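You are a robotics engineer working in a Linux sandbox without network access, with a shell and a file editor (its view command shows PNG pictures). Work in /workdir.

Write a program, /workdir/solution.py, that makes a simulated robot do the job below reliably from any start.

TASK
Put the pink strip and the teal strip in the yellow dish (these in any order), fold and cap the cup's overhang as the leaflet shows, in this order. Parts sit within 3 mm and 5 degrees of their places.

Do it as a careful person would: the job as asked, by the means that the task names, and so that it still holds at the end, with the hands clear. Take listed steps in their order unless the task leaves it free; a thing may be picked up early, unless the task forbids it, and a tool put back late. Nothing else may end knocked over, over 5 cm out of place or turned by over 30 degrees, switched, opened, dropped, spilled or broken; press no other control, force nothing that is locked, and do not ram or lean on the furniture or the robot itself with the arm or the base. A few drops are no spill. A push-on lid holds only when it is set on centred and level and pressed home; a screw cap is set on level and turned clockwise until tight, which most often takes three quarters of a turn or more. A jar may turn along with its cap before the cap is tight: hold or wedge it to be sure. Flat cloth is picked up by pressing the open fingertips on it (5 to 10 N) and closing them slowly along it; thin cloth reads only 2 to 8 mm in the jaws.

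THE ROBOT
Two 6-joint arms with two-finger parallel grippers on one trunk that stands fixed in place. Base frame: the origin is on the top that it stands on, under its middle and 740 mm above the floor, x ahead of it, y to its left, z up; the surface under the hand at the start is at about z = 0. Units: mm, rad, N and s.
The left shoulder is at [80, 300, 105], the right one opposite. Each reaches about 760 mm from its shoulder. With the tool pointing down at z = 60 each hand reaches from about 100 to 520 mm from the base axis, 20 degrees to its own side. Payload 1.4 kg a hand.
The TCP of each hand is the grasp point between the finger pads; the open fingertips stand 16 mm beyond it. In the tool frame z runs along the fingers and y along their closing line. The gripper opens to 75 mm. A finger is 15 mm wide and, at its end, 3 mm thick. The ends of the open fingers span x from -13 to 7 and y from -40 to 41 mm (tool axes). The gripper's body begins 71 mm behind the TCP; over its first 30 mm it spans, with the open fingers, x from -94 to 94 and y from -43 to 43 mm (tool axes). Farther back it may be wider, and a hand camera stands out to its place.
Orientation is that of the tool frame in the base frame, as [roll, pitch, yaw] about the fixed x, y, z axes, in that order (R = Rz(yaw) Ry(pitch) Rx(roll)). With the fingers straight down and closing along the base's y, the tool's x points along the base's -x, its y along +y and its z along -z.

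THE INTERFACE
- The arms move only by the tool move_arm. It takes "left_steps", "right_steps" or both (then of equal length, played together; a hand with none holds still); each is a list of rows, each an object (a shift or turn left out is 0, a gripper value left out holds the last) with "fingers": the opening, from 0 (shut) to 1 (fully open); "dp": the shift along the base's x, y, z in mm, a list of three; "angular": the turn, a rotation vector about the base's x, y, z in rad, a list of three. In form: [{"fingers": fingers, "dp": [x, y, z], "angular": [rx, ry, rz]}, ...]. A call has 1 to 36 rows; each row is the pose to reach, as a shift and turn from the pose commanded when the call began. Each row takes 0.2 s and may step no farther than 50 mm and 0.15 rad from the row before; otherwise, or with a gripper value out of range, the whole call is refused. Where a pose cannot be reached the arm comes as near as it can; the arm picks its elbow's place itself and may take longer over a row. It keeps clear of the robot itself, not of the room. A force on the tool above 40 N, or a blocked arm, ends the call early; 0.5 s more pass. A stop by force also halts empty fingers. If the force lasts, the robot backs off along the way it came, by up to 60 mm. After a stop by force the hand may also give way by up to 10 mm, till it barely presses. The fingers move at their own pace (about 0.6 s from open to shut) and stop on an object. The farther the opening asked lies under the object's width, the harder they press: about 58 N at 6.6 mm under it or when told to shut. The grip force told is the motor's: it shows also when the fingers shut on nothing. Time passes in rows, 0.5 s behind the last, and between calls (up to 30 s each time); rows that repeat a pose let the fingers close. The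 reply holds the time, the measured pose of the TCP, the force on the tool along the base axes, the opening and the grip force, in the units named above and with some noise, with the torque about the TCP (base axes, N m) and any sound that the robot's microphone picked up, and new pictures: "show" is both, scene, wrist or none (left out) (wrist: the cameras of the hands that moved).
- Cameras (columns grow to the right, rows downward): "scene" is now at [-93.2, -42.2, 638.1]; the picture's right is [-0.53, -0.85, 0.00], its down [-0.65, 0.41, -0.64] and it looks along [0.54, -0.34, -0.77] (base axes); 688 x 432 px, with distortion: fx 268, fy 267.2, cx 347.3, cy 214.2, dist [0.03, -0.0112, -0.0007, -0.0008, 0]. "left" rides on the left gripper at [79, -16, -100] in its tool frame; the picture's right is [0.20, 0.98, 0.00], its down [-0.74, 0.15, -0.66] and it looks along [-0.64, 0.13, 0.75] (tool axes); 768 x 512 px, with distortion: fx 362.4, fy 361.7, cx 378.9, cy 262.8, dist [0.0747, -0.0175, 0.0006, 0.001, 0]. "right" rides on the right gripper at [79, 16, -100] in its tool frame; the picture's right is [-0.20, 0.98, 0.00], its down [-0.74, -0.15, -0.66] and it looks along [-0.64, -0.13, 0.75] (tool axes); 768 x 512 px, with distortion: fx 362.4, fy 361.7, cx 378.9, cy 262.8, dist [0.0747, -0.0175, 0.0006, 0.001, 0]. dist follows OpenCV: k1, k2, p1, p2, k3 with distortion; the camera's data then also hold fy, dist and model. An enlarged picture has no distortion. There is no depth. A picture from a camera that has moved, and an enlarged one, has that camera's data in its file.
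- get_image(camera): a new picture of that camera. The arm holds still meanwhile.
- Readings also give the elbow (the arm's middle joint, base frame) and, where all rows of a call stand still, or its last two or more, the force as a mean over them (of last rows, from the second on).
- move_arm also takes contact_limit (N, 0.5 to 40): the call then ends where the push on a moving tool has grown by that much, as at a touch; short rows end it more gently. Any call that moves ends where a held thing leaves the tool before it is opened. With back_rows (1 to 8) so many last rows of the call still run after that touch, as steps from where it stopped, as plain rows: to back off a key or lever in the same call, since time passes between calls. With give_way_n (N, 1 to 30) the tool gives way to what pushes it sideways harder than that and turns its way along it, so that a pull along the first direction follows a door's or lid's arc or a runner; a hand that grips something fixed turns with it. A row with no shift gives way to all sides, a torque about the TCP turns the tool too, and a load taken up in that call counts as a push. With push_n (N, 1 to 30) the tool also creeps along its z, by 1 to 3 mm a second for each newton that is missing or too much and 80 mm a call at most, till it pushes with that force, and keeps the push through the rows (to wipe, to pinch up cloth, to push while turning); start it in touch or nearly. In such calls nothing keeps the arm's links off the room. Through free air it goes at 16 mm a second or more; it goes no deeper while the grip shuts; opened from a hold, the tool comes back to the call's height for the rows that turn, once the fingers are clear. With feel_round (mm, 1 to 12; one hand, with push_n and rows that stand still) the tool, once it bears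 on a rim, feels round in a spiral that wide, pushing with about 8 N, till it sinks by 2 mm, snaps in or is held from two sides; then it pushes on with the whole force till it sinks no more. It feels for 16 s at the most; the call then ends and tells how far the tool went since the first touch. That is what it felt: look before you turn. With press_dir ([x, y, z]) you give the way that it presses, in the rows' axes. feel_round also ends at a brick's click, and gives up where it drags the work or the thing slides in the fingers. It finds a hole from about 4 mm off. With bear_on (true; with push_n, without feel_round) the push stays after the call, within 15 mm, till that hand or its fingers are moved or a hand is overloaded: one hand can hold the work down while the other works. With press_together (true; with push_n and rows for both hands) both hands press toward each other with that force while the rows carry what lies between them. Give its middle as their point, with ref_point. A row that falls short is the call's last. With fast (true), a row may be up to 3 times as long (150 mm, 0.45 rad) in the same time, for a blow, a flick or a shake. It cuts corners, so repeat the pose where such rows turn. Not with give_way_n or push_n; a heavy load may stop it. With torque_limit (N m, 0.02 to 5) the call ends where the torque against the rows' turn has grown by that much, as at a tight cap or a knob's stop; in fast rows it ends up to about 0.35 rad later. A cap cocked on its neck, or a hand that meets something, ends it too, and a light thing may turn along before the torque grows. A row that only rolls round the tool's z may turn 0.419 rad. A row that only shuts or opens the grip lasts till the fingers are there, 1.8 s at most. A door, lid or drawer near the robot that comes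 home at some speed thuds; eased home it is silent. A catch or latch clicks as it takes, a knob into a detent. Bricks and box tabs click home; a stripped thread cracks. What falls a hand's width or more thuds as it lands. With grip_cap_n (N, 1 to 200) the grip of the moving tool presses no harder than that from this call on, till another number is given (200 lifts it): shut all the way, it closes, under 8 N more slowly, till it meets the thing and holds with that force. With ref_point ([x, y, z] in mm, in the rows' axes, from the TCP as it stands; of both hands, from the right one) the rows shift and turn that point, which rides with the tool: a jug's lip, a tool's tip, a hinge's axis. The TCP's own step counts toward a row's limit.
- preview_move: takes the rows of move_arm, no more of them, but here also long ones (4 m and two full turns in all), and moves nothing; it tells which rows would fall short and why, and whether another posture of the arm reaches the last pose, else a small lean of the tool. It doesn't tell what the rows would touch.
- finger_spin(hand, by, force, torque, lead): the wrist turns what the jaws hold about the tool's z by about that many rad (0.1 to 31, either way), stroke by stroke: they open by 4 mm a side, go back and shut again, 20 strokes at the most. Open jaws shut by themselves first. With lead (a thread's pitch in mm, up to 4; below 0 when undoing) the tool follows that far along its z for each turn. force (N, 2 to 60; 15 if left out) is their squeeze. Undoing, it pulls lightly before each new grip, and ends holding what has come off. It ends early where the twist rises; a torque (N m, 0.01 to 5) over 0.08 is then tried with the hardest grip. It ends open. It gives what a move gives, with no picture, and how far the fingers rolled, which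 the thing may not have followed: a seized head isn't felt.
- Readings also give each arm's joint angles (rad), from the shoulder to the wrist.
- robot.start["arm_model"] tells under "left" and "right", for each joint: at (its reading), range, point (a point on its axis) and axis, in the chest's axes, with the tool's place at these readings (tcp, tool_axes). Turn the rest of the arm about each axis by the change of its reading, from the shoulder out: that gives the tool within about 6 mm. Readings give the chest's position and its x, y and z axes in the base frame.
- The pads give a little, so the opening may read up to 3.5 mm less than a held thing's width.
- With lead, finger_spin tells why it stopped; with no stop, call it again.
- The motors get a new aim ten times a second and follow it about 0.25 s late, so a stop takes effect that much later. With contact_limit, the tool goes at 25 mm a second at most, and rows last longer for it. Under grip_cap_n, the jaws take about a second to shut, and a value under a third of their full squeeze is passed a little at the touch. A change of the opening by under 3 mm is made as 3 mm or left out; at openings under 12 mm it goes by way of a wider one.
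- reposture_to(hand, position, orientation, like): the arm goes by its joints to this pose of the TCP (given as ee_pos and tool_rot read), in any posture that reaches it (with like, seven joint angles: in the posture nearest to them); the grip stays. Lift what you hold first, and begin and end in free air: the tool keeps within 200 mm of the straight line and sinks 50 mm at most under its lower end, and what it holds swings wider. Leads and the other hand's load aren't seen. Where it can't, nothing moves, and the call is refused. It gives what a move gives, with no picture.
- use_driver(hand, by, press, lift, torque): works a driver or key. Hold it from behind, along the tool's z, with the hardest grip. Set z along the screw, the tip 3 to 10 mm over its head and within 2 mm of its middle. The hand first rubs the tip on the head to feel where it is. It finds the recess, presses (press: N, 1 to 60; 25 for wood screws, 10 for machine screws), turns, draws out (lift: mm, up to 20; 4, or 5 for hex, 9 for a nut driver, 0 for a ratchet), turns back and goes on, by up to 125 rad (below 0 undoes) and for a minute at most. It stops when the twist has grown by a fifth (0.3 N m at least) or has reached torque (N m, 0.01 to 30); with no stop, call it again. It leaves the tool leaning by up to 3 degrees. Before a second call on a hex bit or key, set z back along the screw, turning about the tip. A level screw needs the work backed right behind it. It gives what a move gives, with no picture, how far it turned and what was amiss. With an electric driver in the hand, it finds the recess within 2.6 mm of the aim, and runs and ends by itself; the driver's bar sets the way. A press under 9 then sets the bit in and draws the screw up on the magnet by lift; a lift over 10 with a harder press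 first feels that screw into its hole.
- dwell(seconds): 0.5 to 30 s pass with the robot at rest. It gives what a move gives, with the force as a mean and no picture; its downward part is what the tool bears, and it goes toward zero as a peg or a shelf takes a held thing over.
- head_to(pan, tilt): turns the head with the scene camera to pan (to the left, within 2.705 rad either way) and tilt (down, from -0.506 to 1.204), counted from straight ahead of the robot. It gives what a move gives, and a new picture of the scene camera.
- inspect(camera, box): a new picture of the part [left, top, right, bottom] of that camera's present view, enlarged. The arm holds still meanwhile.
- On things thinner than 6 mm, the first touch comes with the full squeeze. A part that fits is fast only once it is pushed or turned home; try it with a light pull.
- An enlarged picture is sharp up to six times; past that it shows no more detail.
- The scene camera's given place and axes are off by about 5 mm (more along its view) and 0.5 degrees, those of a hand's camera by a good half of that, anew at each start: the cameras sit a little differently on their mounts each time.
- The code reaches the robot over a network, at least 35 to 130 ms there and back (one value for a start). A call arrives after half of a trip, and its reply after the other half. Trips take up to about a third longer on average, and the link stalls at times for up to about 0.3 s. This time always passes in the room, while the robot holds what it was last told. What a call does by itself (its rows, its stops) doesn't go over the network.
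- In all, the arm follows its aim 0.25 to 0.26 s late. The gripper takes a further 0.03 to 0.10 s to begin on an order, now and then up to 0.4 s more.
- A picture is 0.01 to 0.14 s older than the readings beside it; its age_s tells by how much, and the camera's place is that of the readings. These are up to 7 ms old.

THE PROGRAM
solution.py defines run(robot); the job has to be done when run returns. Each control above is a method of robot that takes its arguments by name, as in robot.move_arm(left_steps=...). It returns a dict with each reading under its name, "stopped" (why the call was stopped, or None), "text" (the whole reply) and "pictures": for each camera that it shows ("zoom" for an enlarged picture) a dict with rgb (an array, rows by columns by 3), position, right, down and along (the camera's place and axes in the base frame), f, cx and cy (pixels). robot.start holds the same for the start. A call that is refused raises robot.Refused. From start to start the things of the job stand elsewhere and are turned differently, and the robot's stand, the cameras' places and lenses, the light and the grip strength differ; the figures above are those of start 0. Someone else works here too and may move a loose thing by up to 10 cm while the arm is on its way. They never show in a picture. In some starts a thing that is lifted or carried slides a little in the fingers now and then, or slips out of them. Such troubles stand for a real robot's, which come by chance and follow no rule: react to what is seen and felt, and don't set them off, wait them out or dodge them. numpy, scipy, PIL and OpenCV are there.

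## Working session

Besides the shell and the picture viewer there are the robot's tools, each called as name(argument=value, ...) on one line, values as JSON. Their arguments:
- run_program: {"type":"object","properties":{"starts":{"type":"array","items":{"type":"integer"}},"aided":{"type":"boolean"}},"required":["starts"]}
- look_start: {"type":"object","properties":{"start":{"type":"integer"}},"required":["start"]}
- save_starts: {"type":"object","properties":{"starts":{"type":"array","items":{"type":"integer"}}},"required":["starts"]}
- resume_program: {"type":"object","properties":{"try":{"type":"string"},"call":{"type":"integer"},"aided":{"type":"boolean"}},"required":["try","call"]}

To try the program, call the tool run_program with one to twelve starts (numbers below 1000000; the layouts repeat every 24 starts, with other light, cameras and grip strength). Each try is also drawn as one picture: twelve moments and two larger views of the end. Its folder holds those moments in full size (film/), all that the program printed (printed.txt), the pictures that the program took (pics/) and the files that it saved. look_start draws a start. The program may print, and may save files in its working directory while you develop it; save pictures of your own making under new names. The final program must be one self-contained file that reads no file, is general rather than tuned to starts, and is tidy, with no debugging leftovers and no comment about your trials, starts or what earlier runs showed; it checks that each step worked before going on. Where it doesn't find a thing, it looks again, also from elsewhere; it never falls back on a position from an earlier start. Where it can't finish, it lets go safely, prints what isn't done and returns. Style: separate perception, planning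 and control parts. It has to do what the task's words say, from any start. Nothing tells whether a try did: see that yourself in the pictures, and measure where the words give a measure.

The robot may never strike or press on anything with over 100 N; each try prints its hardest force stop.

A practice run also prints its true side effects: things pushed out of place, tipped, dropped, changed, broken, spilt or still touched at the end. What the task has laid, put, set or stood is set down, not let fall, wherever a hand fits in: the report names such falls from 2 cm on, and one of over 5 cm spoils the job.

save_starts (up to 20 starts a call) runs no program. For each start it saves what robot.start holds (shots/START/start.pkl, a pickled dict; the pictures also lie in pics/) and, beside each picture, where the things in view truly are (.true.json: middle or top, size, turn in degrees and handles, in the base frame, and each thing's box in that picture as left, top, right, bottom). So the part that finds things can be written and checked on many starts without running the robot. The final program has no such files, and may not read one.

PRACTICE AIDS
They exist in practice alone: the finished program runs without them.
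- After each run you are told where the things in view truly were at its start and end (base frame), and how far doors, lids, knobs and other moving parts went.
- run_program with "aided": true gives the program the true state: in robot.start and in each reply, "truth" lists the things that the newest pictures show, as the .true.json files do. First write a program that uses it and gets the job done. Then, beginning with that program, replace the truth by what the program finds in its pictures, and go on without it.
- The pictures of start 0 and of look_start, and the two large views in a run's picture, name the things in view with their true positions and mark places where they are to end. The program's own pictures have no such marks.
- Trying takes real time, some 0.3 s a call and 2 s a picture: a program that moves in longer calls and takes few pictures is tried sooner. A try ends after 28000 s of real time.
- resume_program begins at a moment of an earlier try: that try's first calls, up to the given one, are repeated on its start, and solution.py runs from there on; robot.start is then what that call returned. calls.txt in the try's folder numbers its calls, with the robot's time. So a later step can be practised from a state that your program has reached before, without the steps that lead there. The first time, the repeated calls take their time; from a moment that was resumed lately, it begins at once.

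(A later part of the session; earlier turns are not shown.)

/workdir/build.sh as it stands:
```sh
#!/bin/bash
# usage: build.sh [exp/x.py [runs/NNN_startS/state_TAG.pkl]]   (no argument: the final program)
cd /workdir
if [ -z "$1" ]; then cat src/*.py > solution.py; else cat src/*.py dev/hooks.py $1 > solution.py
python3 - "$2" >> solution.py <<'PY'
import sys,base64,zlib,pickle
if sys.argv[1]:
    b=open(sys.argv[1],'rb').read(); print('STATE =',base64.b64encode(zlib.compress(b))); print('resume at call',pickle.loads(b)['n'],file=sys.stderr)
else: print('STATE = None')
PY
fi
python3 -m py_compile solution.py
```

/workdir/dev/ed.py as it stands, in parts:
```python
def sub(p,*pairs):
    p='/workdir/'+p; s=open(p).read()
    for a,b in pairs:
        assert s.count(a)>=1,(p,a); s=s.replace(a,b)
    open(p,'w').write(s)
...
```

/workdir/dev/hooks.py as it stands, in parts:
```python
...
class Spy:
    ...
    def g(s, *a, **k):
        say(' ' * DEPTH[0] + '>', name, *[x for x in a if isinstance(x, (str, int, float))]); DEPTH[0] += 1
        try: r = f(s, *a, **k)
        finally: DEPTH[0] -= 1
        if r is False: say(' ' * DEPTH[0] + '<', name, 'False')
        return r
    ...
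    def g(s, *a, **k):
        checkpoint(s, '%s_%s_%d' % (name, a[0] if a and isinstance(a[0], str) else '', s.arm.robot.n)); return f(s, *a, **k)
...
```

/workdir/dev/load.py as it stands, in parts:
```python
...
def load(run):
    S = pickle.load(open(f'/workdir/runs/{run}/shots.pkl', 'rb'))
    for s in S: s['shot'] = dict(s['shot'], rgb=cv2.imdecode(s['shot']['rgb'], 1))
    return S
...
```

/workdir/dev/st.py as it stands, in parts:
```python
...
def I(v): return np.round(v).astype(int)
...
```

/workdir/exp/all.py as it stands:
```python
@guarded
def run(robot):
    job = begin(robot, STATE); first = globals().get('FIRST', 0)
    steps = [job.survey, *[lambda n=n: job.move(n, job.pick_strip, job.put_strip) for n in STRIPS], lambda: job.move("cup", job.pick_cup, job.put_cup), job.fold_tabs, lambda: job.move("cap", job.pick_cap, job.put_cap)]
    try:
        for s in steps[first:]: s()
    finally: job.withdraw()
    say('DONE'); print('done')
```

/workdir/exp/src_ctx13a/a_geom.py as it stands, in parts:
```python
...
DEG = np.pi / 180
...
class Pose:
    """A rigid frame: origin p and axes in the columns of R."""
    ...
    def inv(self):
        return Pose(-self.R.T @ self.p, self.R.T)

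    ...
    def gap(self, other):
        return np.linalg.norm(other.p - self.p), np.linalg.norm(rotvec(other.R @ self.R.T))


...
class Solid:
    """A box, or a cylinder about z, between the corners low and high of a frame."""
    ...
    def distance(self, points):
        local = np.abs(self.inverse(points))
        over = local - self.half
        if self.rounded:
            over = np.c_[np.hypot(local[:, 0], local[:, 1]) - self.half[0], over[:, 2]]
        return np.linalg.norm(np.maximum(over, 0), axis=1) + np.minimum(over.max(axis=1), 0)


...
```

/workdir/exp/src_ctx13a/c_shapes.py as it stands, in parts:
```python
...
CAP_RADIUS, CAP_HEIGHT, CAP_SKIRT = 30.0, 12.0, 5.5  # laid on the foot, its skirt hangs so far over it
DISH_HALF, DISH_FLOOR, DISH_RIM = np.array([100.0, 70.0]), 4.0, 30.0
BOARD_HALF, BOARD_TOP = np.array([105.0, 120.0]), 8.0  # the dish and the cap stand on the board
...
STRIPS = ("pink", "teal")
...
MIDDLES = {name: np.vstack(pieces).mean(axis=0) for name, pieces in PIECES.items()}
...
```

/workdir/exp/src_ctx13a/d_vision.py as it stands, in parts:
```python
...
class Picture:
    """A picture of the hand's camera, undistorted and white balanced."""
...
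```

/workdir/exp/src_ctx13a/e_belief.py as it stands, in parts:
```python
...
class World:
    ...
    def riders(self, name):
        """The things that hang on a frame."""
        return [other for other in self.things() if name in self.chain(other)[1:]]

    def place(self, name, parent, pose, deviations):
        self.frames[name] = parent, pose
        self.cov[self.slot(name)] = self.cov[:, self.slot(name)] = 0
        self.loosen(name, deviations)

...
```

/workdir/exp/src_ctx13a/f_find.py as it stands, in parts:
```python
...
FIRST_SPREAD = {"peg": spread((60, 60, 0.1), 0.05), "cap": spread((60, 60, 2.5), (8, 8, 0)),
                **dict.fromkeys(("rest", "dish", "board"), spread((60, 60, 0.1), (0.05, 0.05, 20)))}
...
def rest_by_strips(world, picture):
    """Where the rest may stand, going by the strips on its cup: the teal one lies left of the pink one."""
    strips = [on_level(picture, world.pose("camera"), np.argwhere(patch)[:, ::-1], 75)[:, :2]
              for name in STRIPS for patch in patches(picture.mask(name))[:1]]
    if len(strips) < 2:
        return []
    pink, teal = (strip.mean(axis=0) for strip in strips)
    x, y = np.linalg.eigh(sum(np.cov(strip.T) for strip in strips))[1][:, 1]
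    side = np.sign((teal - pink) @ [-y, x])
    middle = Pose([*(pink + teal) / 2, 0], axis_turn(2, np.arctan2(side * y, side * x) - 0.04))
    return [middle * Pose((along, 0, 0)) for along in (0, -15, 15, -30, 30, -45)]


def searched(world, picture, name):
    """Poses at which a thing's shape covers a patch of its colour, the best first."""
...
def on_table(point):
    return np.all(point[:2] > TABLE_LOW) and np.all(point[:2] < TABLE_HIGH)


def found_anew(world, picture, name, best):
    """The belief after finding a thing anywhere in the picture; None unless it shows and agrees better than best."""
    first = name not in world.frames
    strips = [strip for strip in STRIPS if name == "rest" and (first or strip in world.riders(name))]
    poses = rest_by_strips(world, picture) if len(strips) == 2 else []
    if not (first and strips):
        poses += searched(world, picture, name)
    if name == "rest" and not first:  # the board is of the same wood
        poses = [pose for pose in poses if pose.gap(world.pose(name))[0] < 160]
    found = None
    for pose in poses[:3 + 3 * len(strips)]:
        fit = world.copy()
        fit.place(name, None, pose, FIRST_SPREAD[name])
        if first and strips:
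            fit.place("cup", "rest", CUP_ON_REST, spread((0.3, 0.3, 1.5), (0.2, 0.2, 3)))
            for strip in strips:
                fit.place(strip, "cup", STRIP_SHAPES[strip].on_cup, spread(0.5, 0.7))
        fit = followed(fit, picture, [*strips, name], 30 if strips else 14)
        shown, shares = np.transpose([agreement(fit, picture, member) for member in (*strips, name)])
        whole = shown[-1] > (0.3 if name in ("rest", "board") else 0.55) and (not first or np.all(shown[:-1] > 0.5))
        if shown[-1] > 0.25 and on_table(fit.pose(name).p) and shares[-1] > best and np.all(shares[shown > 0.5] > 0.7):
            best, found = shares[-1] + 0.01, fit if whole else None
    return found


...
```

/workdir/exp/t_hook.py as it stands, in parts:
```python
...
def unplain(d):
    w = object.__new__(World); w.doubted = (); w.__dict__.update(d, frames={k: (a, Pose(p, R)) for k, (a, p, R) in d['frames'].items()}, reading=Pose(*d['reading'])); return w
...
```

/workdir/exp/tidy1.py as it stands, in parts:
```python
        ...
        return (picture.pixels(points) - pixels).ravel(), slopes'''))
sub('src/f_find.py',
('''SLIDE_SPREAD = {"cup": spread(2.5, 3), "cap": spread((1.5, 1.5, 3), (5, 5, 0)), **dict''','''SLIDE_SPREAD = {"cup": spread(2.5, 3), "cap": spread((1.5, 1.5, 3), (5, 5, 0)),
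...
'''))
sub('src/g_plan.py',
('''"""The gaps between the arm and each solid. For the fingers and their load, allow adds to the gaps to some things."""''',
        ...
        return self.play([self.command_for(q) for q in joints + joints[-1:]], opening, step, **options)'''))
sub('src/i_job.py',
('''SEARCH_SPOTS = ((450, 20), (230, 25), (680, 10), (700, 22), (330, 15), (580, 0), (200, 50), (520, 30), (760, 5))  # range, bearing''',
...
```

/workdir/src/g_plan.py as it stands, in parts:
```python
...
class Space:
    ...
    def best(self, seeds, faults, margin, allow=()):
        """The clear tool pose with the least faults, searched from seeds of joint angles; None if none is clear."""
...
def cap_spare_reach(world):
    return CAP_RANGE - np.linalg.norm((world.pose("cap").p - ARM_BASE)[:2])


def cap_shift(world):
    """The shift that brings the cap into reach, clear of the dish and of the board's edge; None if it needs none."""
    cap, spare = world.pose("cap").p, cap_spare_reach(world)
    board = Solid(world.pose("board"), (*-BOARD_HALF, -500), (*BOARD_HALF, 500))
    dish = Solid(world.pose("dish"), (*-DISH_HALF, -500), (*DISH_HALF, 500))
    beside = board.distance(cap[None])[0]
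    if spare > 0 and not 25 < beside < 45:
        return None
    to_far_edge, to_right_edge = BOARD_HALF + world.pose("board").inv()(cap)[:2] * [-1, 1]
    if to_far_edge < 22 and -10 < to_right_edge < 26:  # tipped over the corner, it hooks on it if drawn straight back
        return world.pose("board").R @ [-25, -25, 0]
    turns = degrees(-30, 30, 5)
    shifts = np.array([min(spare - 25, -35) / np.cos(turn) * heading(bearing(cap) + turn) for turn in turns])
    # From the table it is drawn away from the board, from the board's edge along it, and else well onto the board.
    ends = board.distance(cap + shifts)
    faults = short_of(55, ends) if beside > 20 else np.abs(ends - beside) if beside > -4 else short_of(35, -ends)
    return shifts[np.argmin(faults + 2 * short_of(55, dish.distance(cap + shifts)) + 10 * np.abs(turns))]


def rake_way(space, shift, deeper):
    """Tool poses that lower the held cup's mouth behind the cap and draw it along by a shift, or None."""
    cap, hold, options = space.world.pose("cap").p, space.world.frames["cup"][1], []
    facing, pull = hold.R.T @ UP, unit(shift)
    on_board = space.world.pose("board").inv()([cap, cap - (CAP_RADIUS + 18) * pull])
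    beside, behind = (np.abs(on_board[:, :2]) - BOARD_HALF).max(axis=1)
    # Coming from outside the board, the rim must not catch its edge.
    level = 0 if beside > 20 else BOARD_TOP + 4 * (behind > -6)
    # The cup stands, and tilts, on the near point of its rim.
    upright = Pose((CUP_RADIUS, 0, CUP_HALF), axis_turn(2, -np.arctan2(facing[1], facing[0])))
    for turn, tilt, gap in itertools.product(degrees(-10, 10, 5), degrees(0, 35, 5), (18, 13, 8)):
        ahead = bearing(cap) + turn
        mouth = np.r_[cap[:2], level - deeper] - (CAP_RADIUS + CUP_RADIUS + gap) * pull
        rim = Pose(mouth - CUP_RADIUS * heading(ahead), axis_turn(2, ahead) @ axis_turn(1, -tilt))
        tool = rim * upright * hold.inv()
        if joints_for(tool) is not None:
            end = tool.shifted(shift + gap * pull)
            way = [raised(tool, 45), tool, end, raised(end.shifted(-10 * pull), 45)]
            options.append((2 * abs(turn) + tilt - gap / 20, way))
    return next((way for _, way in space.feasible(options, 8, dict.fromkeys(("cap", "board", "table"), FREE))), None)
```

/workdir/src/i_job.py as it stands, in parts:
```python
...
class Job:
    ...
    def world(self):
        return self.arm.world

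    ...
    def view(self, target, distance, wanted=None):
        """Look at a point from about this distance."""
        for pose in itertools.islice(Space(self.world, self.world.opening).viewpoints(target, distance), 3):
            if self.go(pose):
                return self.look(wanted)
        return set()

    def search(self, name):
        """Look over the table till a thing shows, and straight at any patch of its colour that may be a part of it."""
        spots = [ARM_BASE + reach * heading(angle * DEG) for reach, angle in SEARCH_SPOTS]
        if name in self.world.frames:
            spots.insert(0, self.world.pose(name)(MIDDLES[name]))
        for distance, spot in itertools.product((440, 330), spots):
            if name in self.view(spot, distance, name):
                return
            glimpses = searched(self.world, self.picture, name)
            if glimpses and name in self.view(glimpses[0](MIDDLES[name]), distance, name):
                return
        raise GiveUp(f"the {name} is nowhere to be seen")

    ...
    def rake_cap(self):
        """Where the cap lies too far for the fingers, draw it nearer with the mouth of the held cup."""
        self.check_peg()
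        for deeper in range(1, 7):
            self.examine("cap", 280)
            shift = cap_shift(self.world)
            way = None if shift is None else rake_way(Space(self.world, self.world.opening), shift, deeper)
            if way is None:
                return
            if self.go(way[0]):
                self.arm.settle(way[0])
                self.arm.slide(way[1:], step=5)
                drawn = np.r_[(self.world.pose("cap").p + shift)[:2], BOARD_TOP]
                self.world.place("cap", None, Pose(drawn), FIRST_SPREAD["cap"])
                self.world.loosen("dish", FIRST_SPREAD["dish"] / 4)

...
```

View /workdir/view/s.png

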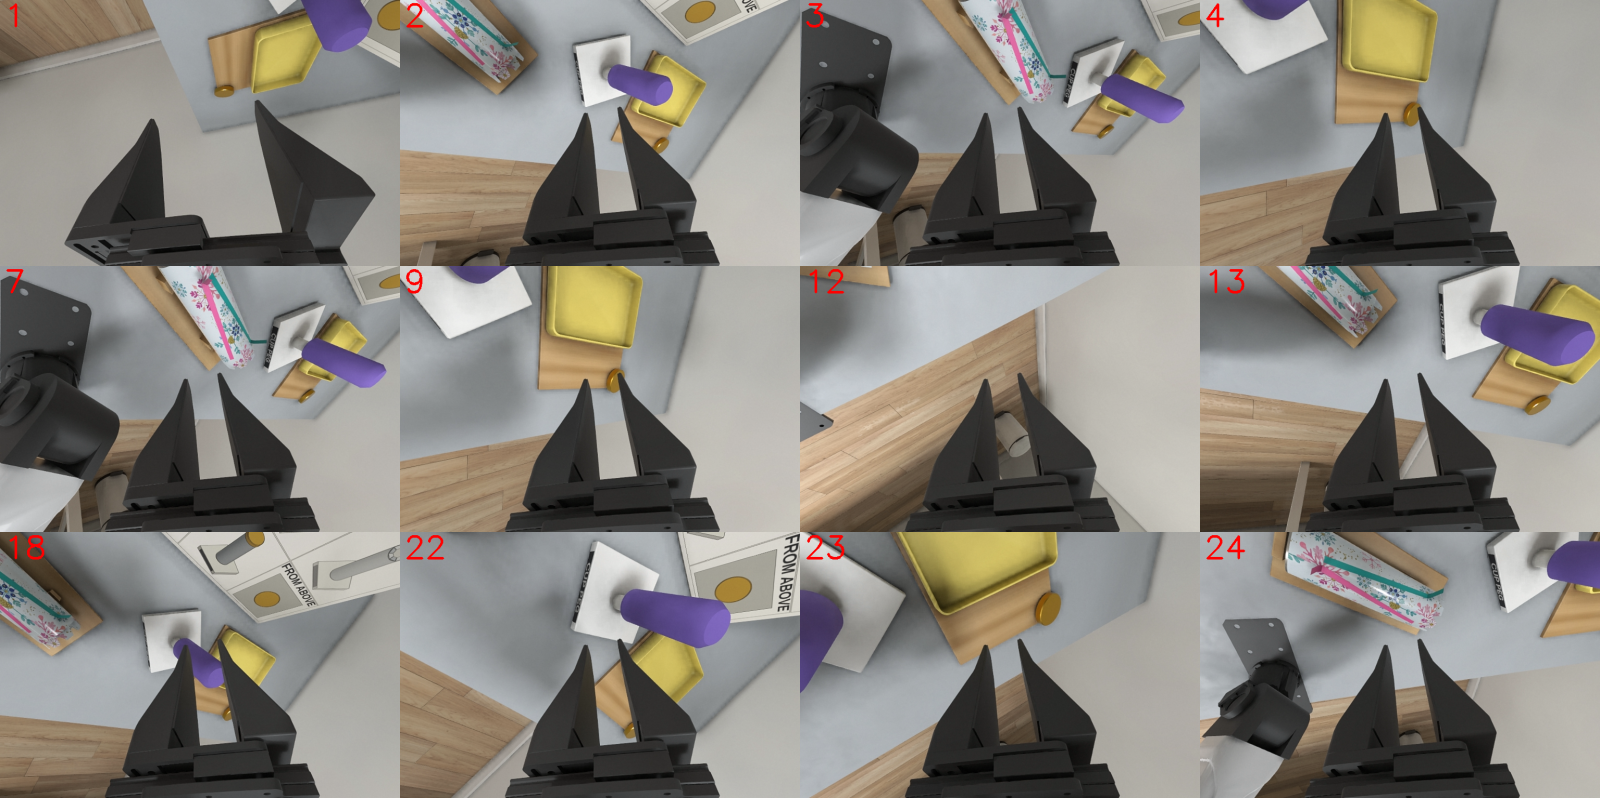

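```bash
cd /workdir && export PYTHONPATH=$PYTHONPATH:dev && python - <<'E'
from ed import sub
sub('src/f_find.py',
 ('''def found_anew(world, picture, name, best):
    """The belief after finding a thing anywhere in the picture; None unless it shows and agrees better than best."""
    first = name not in world.frames
    strips = [strip for strip in STRIPS if name == "rest" and (first or strip in world.riders(name))]
    poses = rest_by_strips(world, picture) if len(strips) == 2 else []
    if not (first and strips):
        poses += searched(world, picture, name)
    if name == "rest" and not first:  # the board is of the same wood
        poses = [pose for pose in poses if pose.gap(world.pose(name))[0] < 160]
    found = None
    for pose in poses[:3 + 3 * len(strips)]:
''',
'''def glimpses(world, picture, name):
    """Poses at which a thing may stand, of which the picture may show only a part; the likeliest first."""
    if name != "rest":
        return searched(world, picture, name)
    if name not in world.frames:  # the board is of the same wood, but bears no strips
        return rest_by_strips(world, picture)
    poses = rest_by_strips(world, picture) if set(STRIPS) <= set(world.riders(name)) else []
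    return [pose for pose in poses + searched(world, picture, name) if pose.gap(world.pose(name))[0] < 160]


def found_anew(world, picture, name, best):
    """The belief after finding a thing anywhere in the picture; None unless it shows and agrees better than best."""
    first, found = name not in world.frames, None
    strips = [strip for strip in STRIPS if name == "rest" and (first or strip in world.riders(name))]
    for pose in glimpses(world, picture, name)[:3 + 3 * len(strips)]:
'''),
 ("""    return [middle * Pose((along, 0, 0)) for along in (0, -15, 15, -30, 30, -45)]
""","""    return [middle * Pose((along, 0, 0)) for along in (0, -15, 15, -30, 30, -45) if on_table(middle.p)]
"""))
sub('src/i_job.py',
 ("""            glimpses = searched(self.world, self.picture, name)
            if glimpses and name in self.view(glimpses[0](MIDDLES[name]), distance, name):
""","""            likely = glimpses(self.world, self.picture, name)
            if likely and name in self.view(likely[0](MIDDLES[name]), distance, name):
"""),
 ("and straight at any patch of its colour that may be a part of it.","and straight at any glimpse of it."),
 ("""                drawn = np.r_[(self.world.pose("cap").p + shift)[:2], BOARD_TOP]
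                self.world.place("cap", None, Pose(drawn), FIRST_SPREAD["cap"])
""","""                self.world.place("cap", None, lying_at(self.world, self.world.pose("cap").p + shift), FIRST_SPREAD["cap"])
"""))
sub('src/g_plan.py',
 ('''def cap_shift(world):
    """The shift that brings the cap into reach, clear of the dish and of the board's edge; None if it needs none."""
    cap, spare = world.pose("cap").p, cap_spare_reach(world)
    board = Solid(world.pose("board"), (*-BOARD_HALF, -500), (*BOARD_HALF, 500))
    dish = Solid(world.pose("dish"), (*-DISH_HALF, -500), (*DISH_HALF, 500))
    beside = board.distance(cap[None])[0]
''','''def outside(world, name, points):
    """How far points lie outside the edge of the board or the dish, as seen from above."""
    half = BOARD_HALF if name == "board" else DISH_HALF
    return Solid(world.pose(name), (*-half, -500), (*half, 500)).distance(np.array(points))


def cap_laid(world, point):
    """The pose of the cap at this place: on the board, beside it or over its edge."""
    return Pose([*point[:2], np.interp(outside(world, "board", [point])[0], (0, CAP_RADIUS), (BOARD_TOP, 0))])


def cap_shift(world):
    """The shift that brings the cap into reach, clear of the dish and of the board's edge; None if it needs none."""
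    cap, spare = world.pose("cap").p, cap_spare_reach(world)
    beside = outside(world, "board", [cap])[0]
'''),
 ("ends = board.distance(cap + shifts)","ends = outside(world, \"board\", cap + shifts)"),
 ("dish.distance(cap + shifts))","outside(world, \"dish\", cap + shifts))"),
 ("""    on_board = space.world.pose("board").inv()([cap, cap - (CAP_RADIUS + 18) * pull])
    beside, behind = (np.abs(on_board[:, :2]) - BOARD_HALF).max(axis=1)
""","""    beside, behind = outside(space.world, "board", [cap, cap - (CAP_RADIUS + 18) * pull])
"""))
sub('src/i_job.py',
 ("""                self.world.place("cap", None, lying_at(self.world, self.world.pose("cap").p + shift), FIRST_SPREAD["cap"])
""","""                drawn = cap_laid(self.world, self.world.pose("cap").p + shift)
                self.world.place("cap", None, drawn, FIRST_SPREAD["cap"])
"""))
E
cat src/*.py | awk 'length>120'; sed -n '/^class Solid/,/^def /p' src/a_geom.py; cat > exp/t_glimpse.py <<'E'
from st import *
for run,ks in (('071_start792041',(2,3,5,7,13,18,22)),('071_start202145',(2,3,5,7))):
  S=load(run)
  for k in ks:
    s=S[k]; w=unplain(s['after']); pic=Picture(s['shot'],s['white']); g=glimpses(w,pic,'rest')
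    print(run,k,[I(p.p) for p in g[:1]],[I(np.arctan2(p.R[1,0],p.R[0,0])/DEG) for p in g[:1]])
E
python exp/t_glimpse.py
```

```text
class Solid:
    """A box, or a cylinder about z, between the corners low and high of a frame."""

    def __init__(self, pose, low, high, rounded=False):
        self.inverse = (pose * Pose(np.add(low, high) / 2)).inv()
        self.half = np.subtract(high, low) / 2
        self.rounded = rounded

    def distance(self, points):
        local = np.abs(self.inverse(points))
        over = local - self.half
        if self.rounded:
            over = np.c_[np.hypot(local[:, 0], local[:, 1]) - self.half[0], over[:, 2]]
        return np.linalg.norm(np.maximum(over, 0), axis=1) + np.minimum(over.max(axis=1), 0)


def cylinder(pose, radius, bottom, top):
071_start792041 2 [array([ 236, -153,    0])] [np.int64(-28)]
071_start792041 3 [array([ 208, -138,    0])] [np.int64(-26)]
071_start792041 5 [array([ 233, -151,    0])] [np.int64(-27)]
071_start792041 7 [array([ 207, -139,    0])] [np.int64(-26)]
071_start792041 13 [array([ 248, -158,    0])] [np.int64(-27)]
071_start792041 18 [array([ 248, -160,    0])] [np.int64(-21)]
071_start792041 22 [] []
071_start202145 2 [array([ 243, -157,    0])] [np.int64(-27)]
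071_start202145 3 [array([ 206, -138,    0])] [np.int64(-26)]
071_start202145 5 [array([ 238, -153,    0])] [np.int64(-28)]
071_start202145 7 [array([ 208, -138,    0])] [np.int64(-26)]
```

```bash
cd /workdir && ./build.sh exp/all.py; python -c "
import random; random.seed(13)
print([24*random.randrange(1000,41000)+k for k in (17,17,17,9,9,16,4,23,8,20,15,18)])"
```

```text
[431393, 481337, 316121, 386625, 255465, 378160, 318700, 228815, 135392, 859700, 360447, 487458]
```

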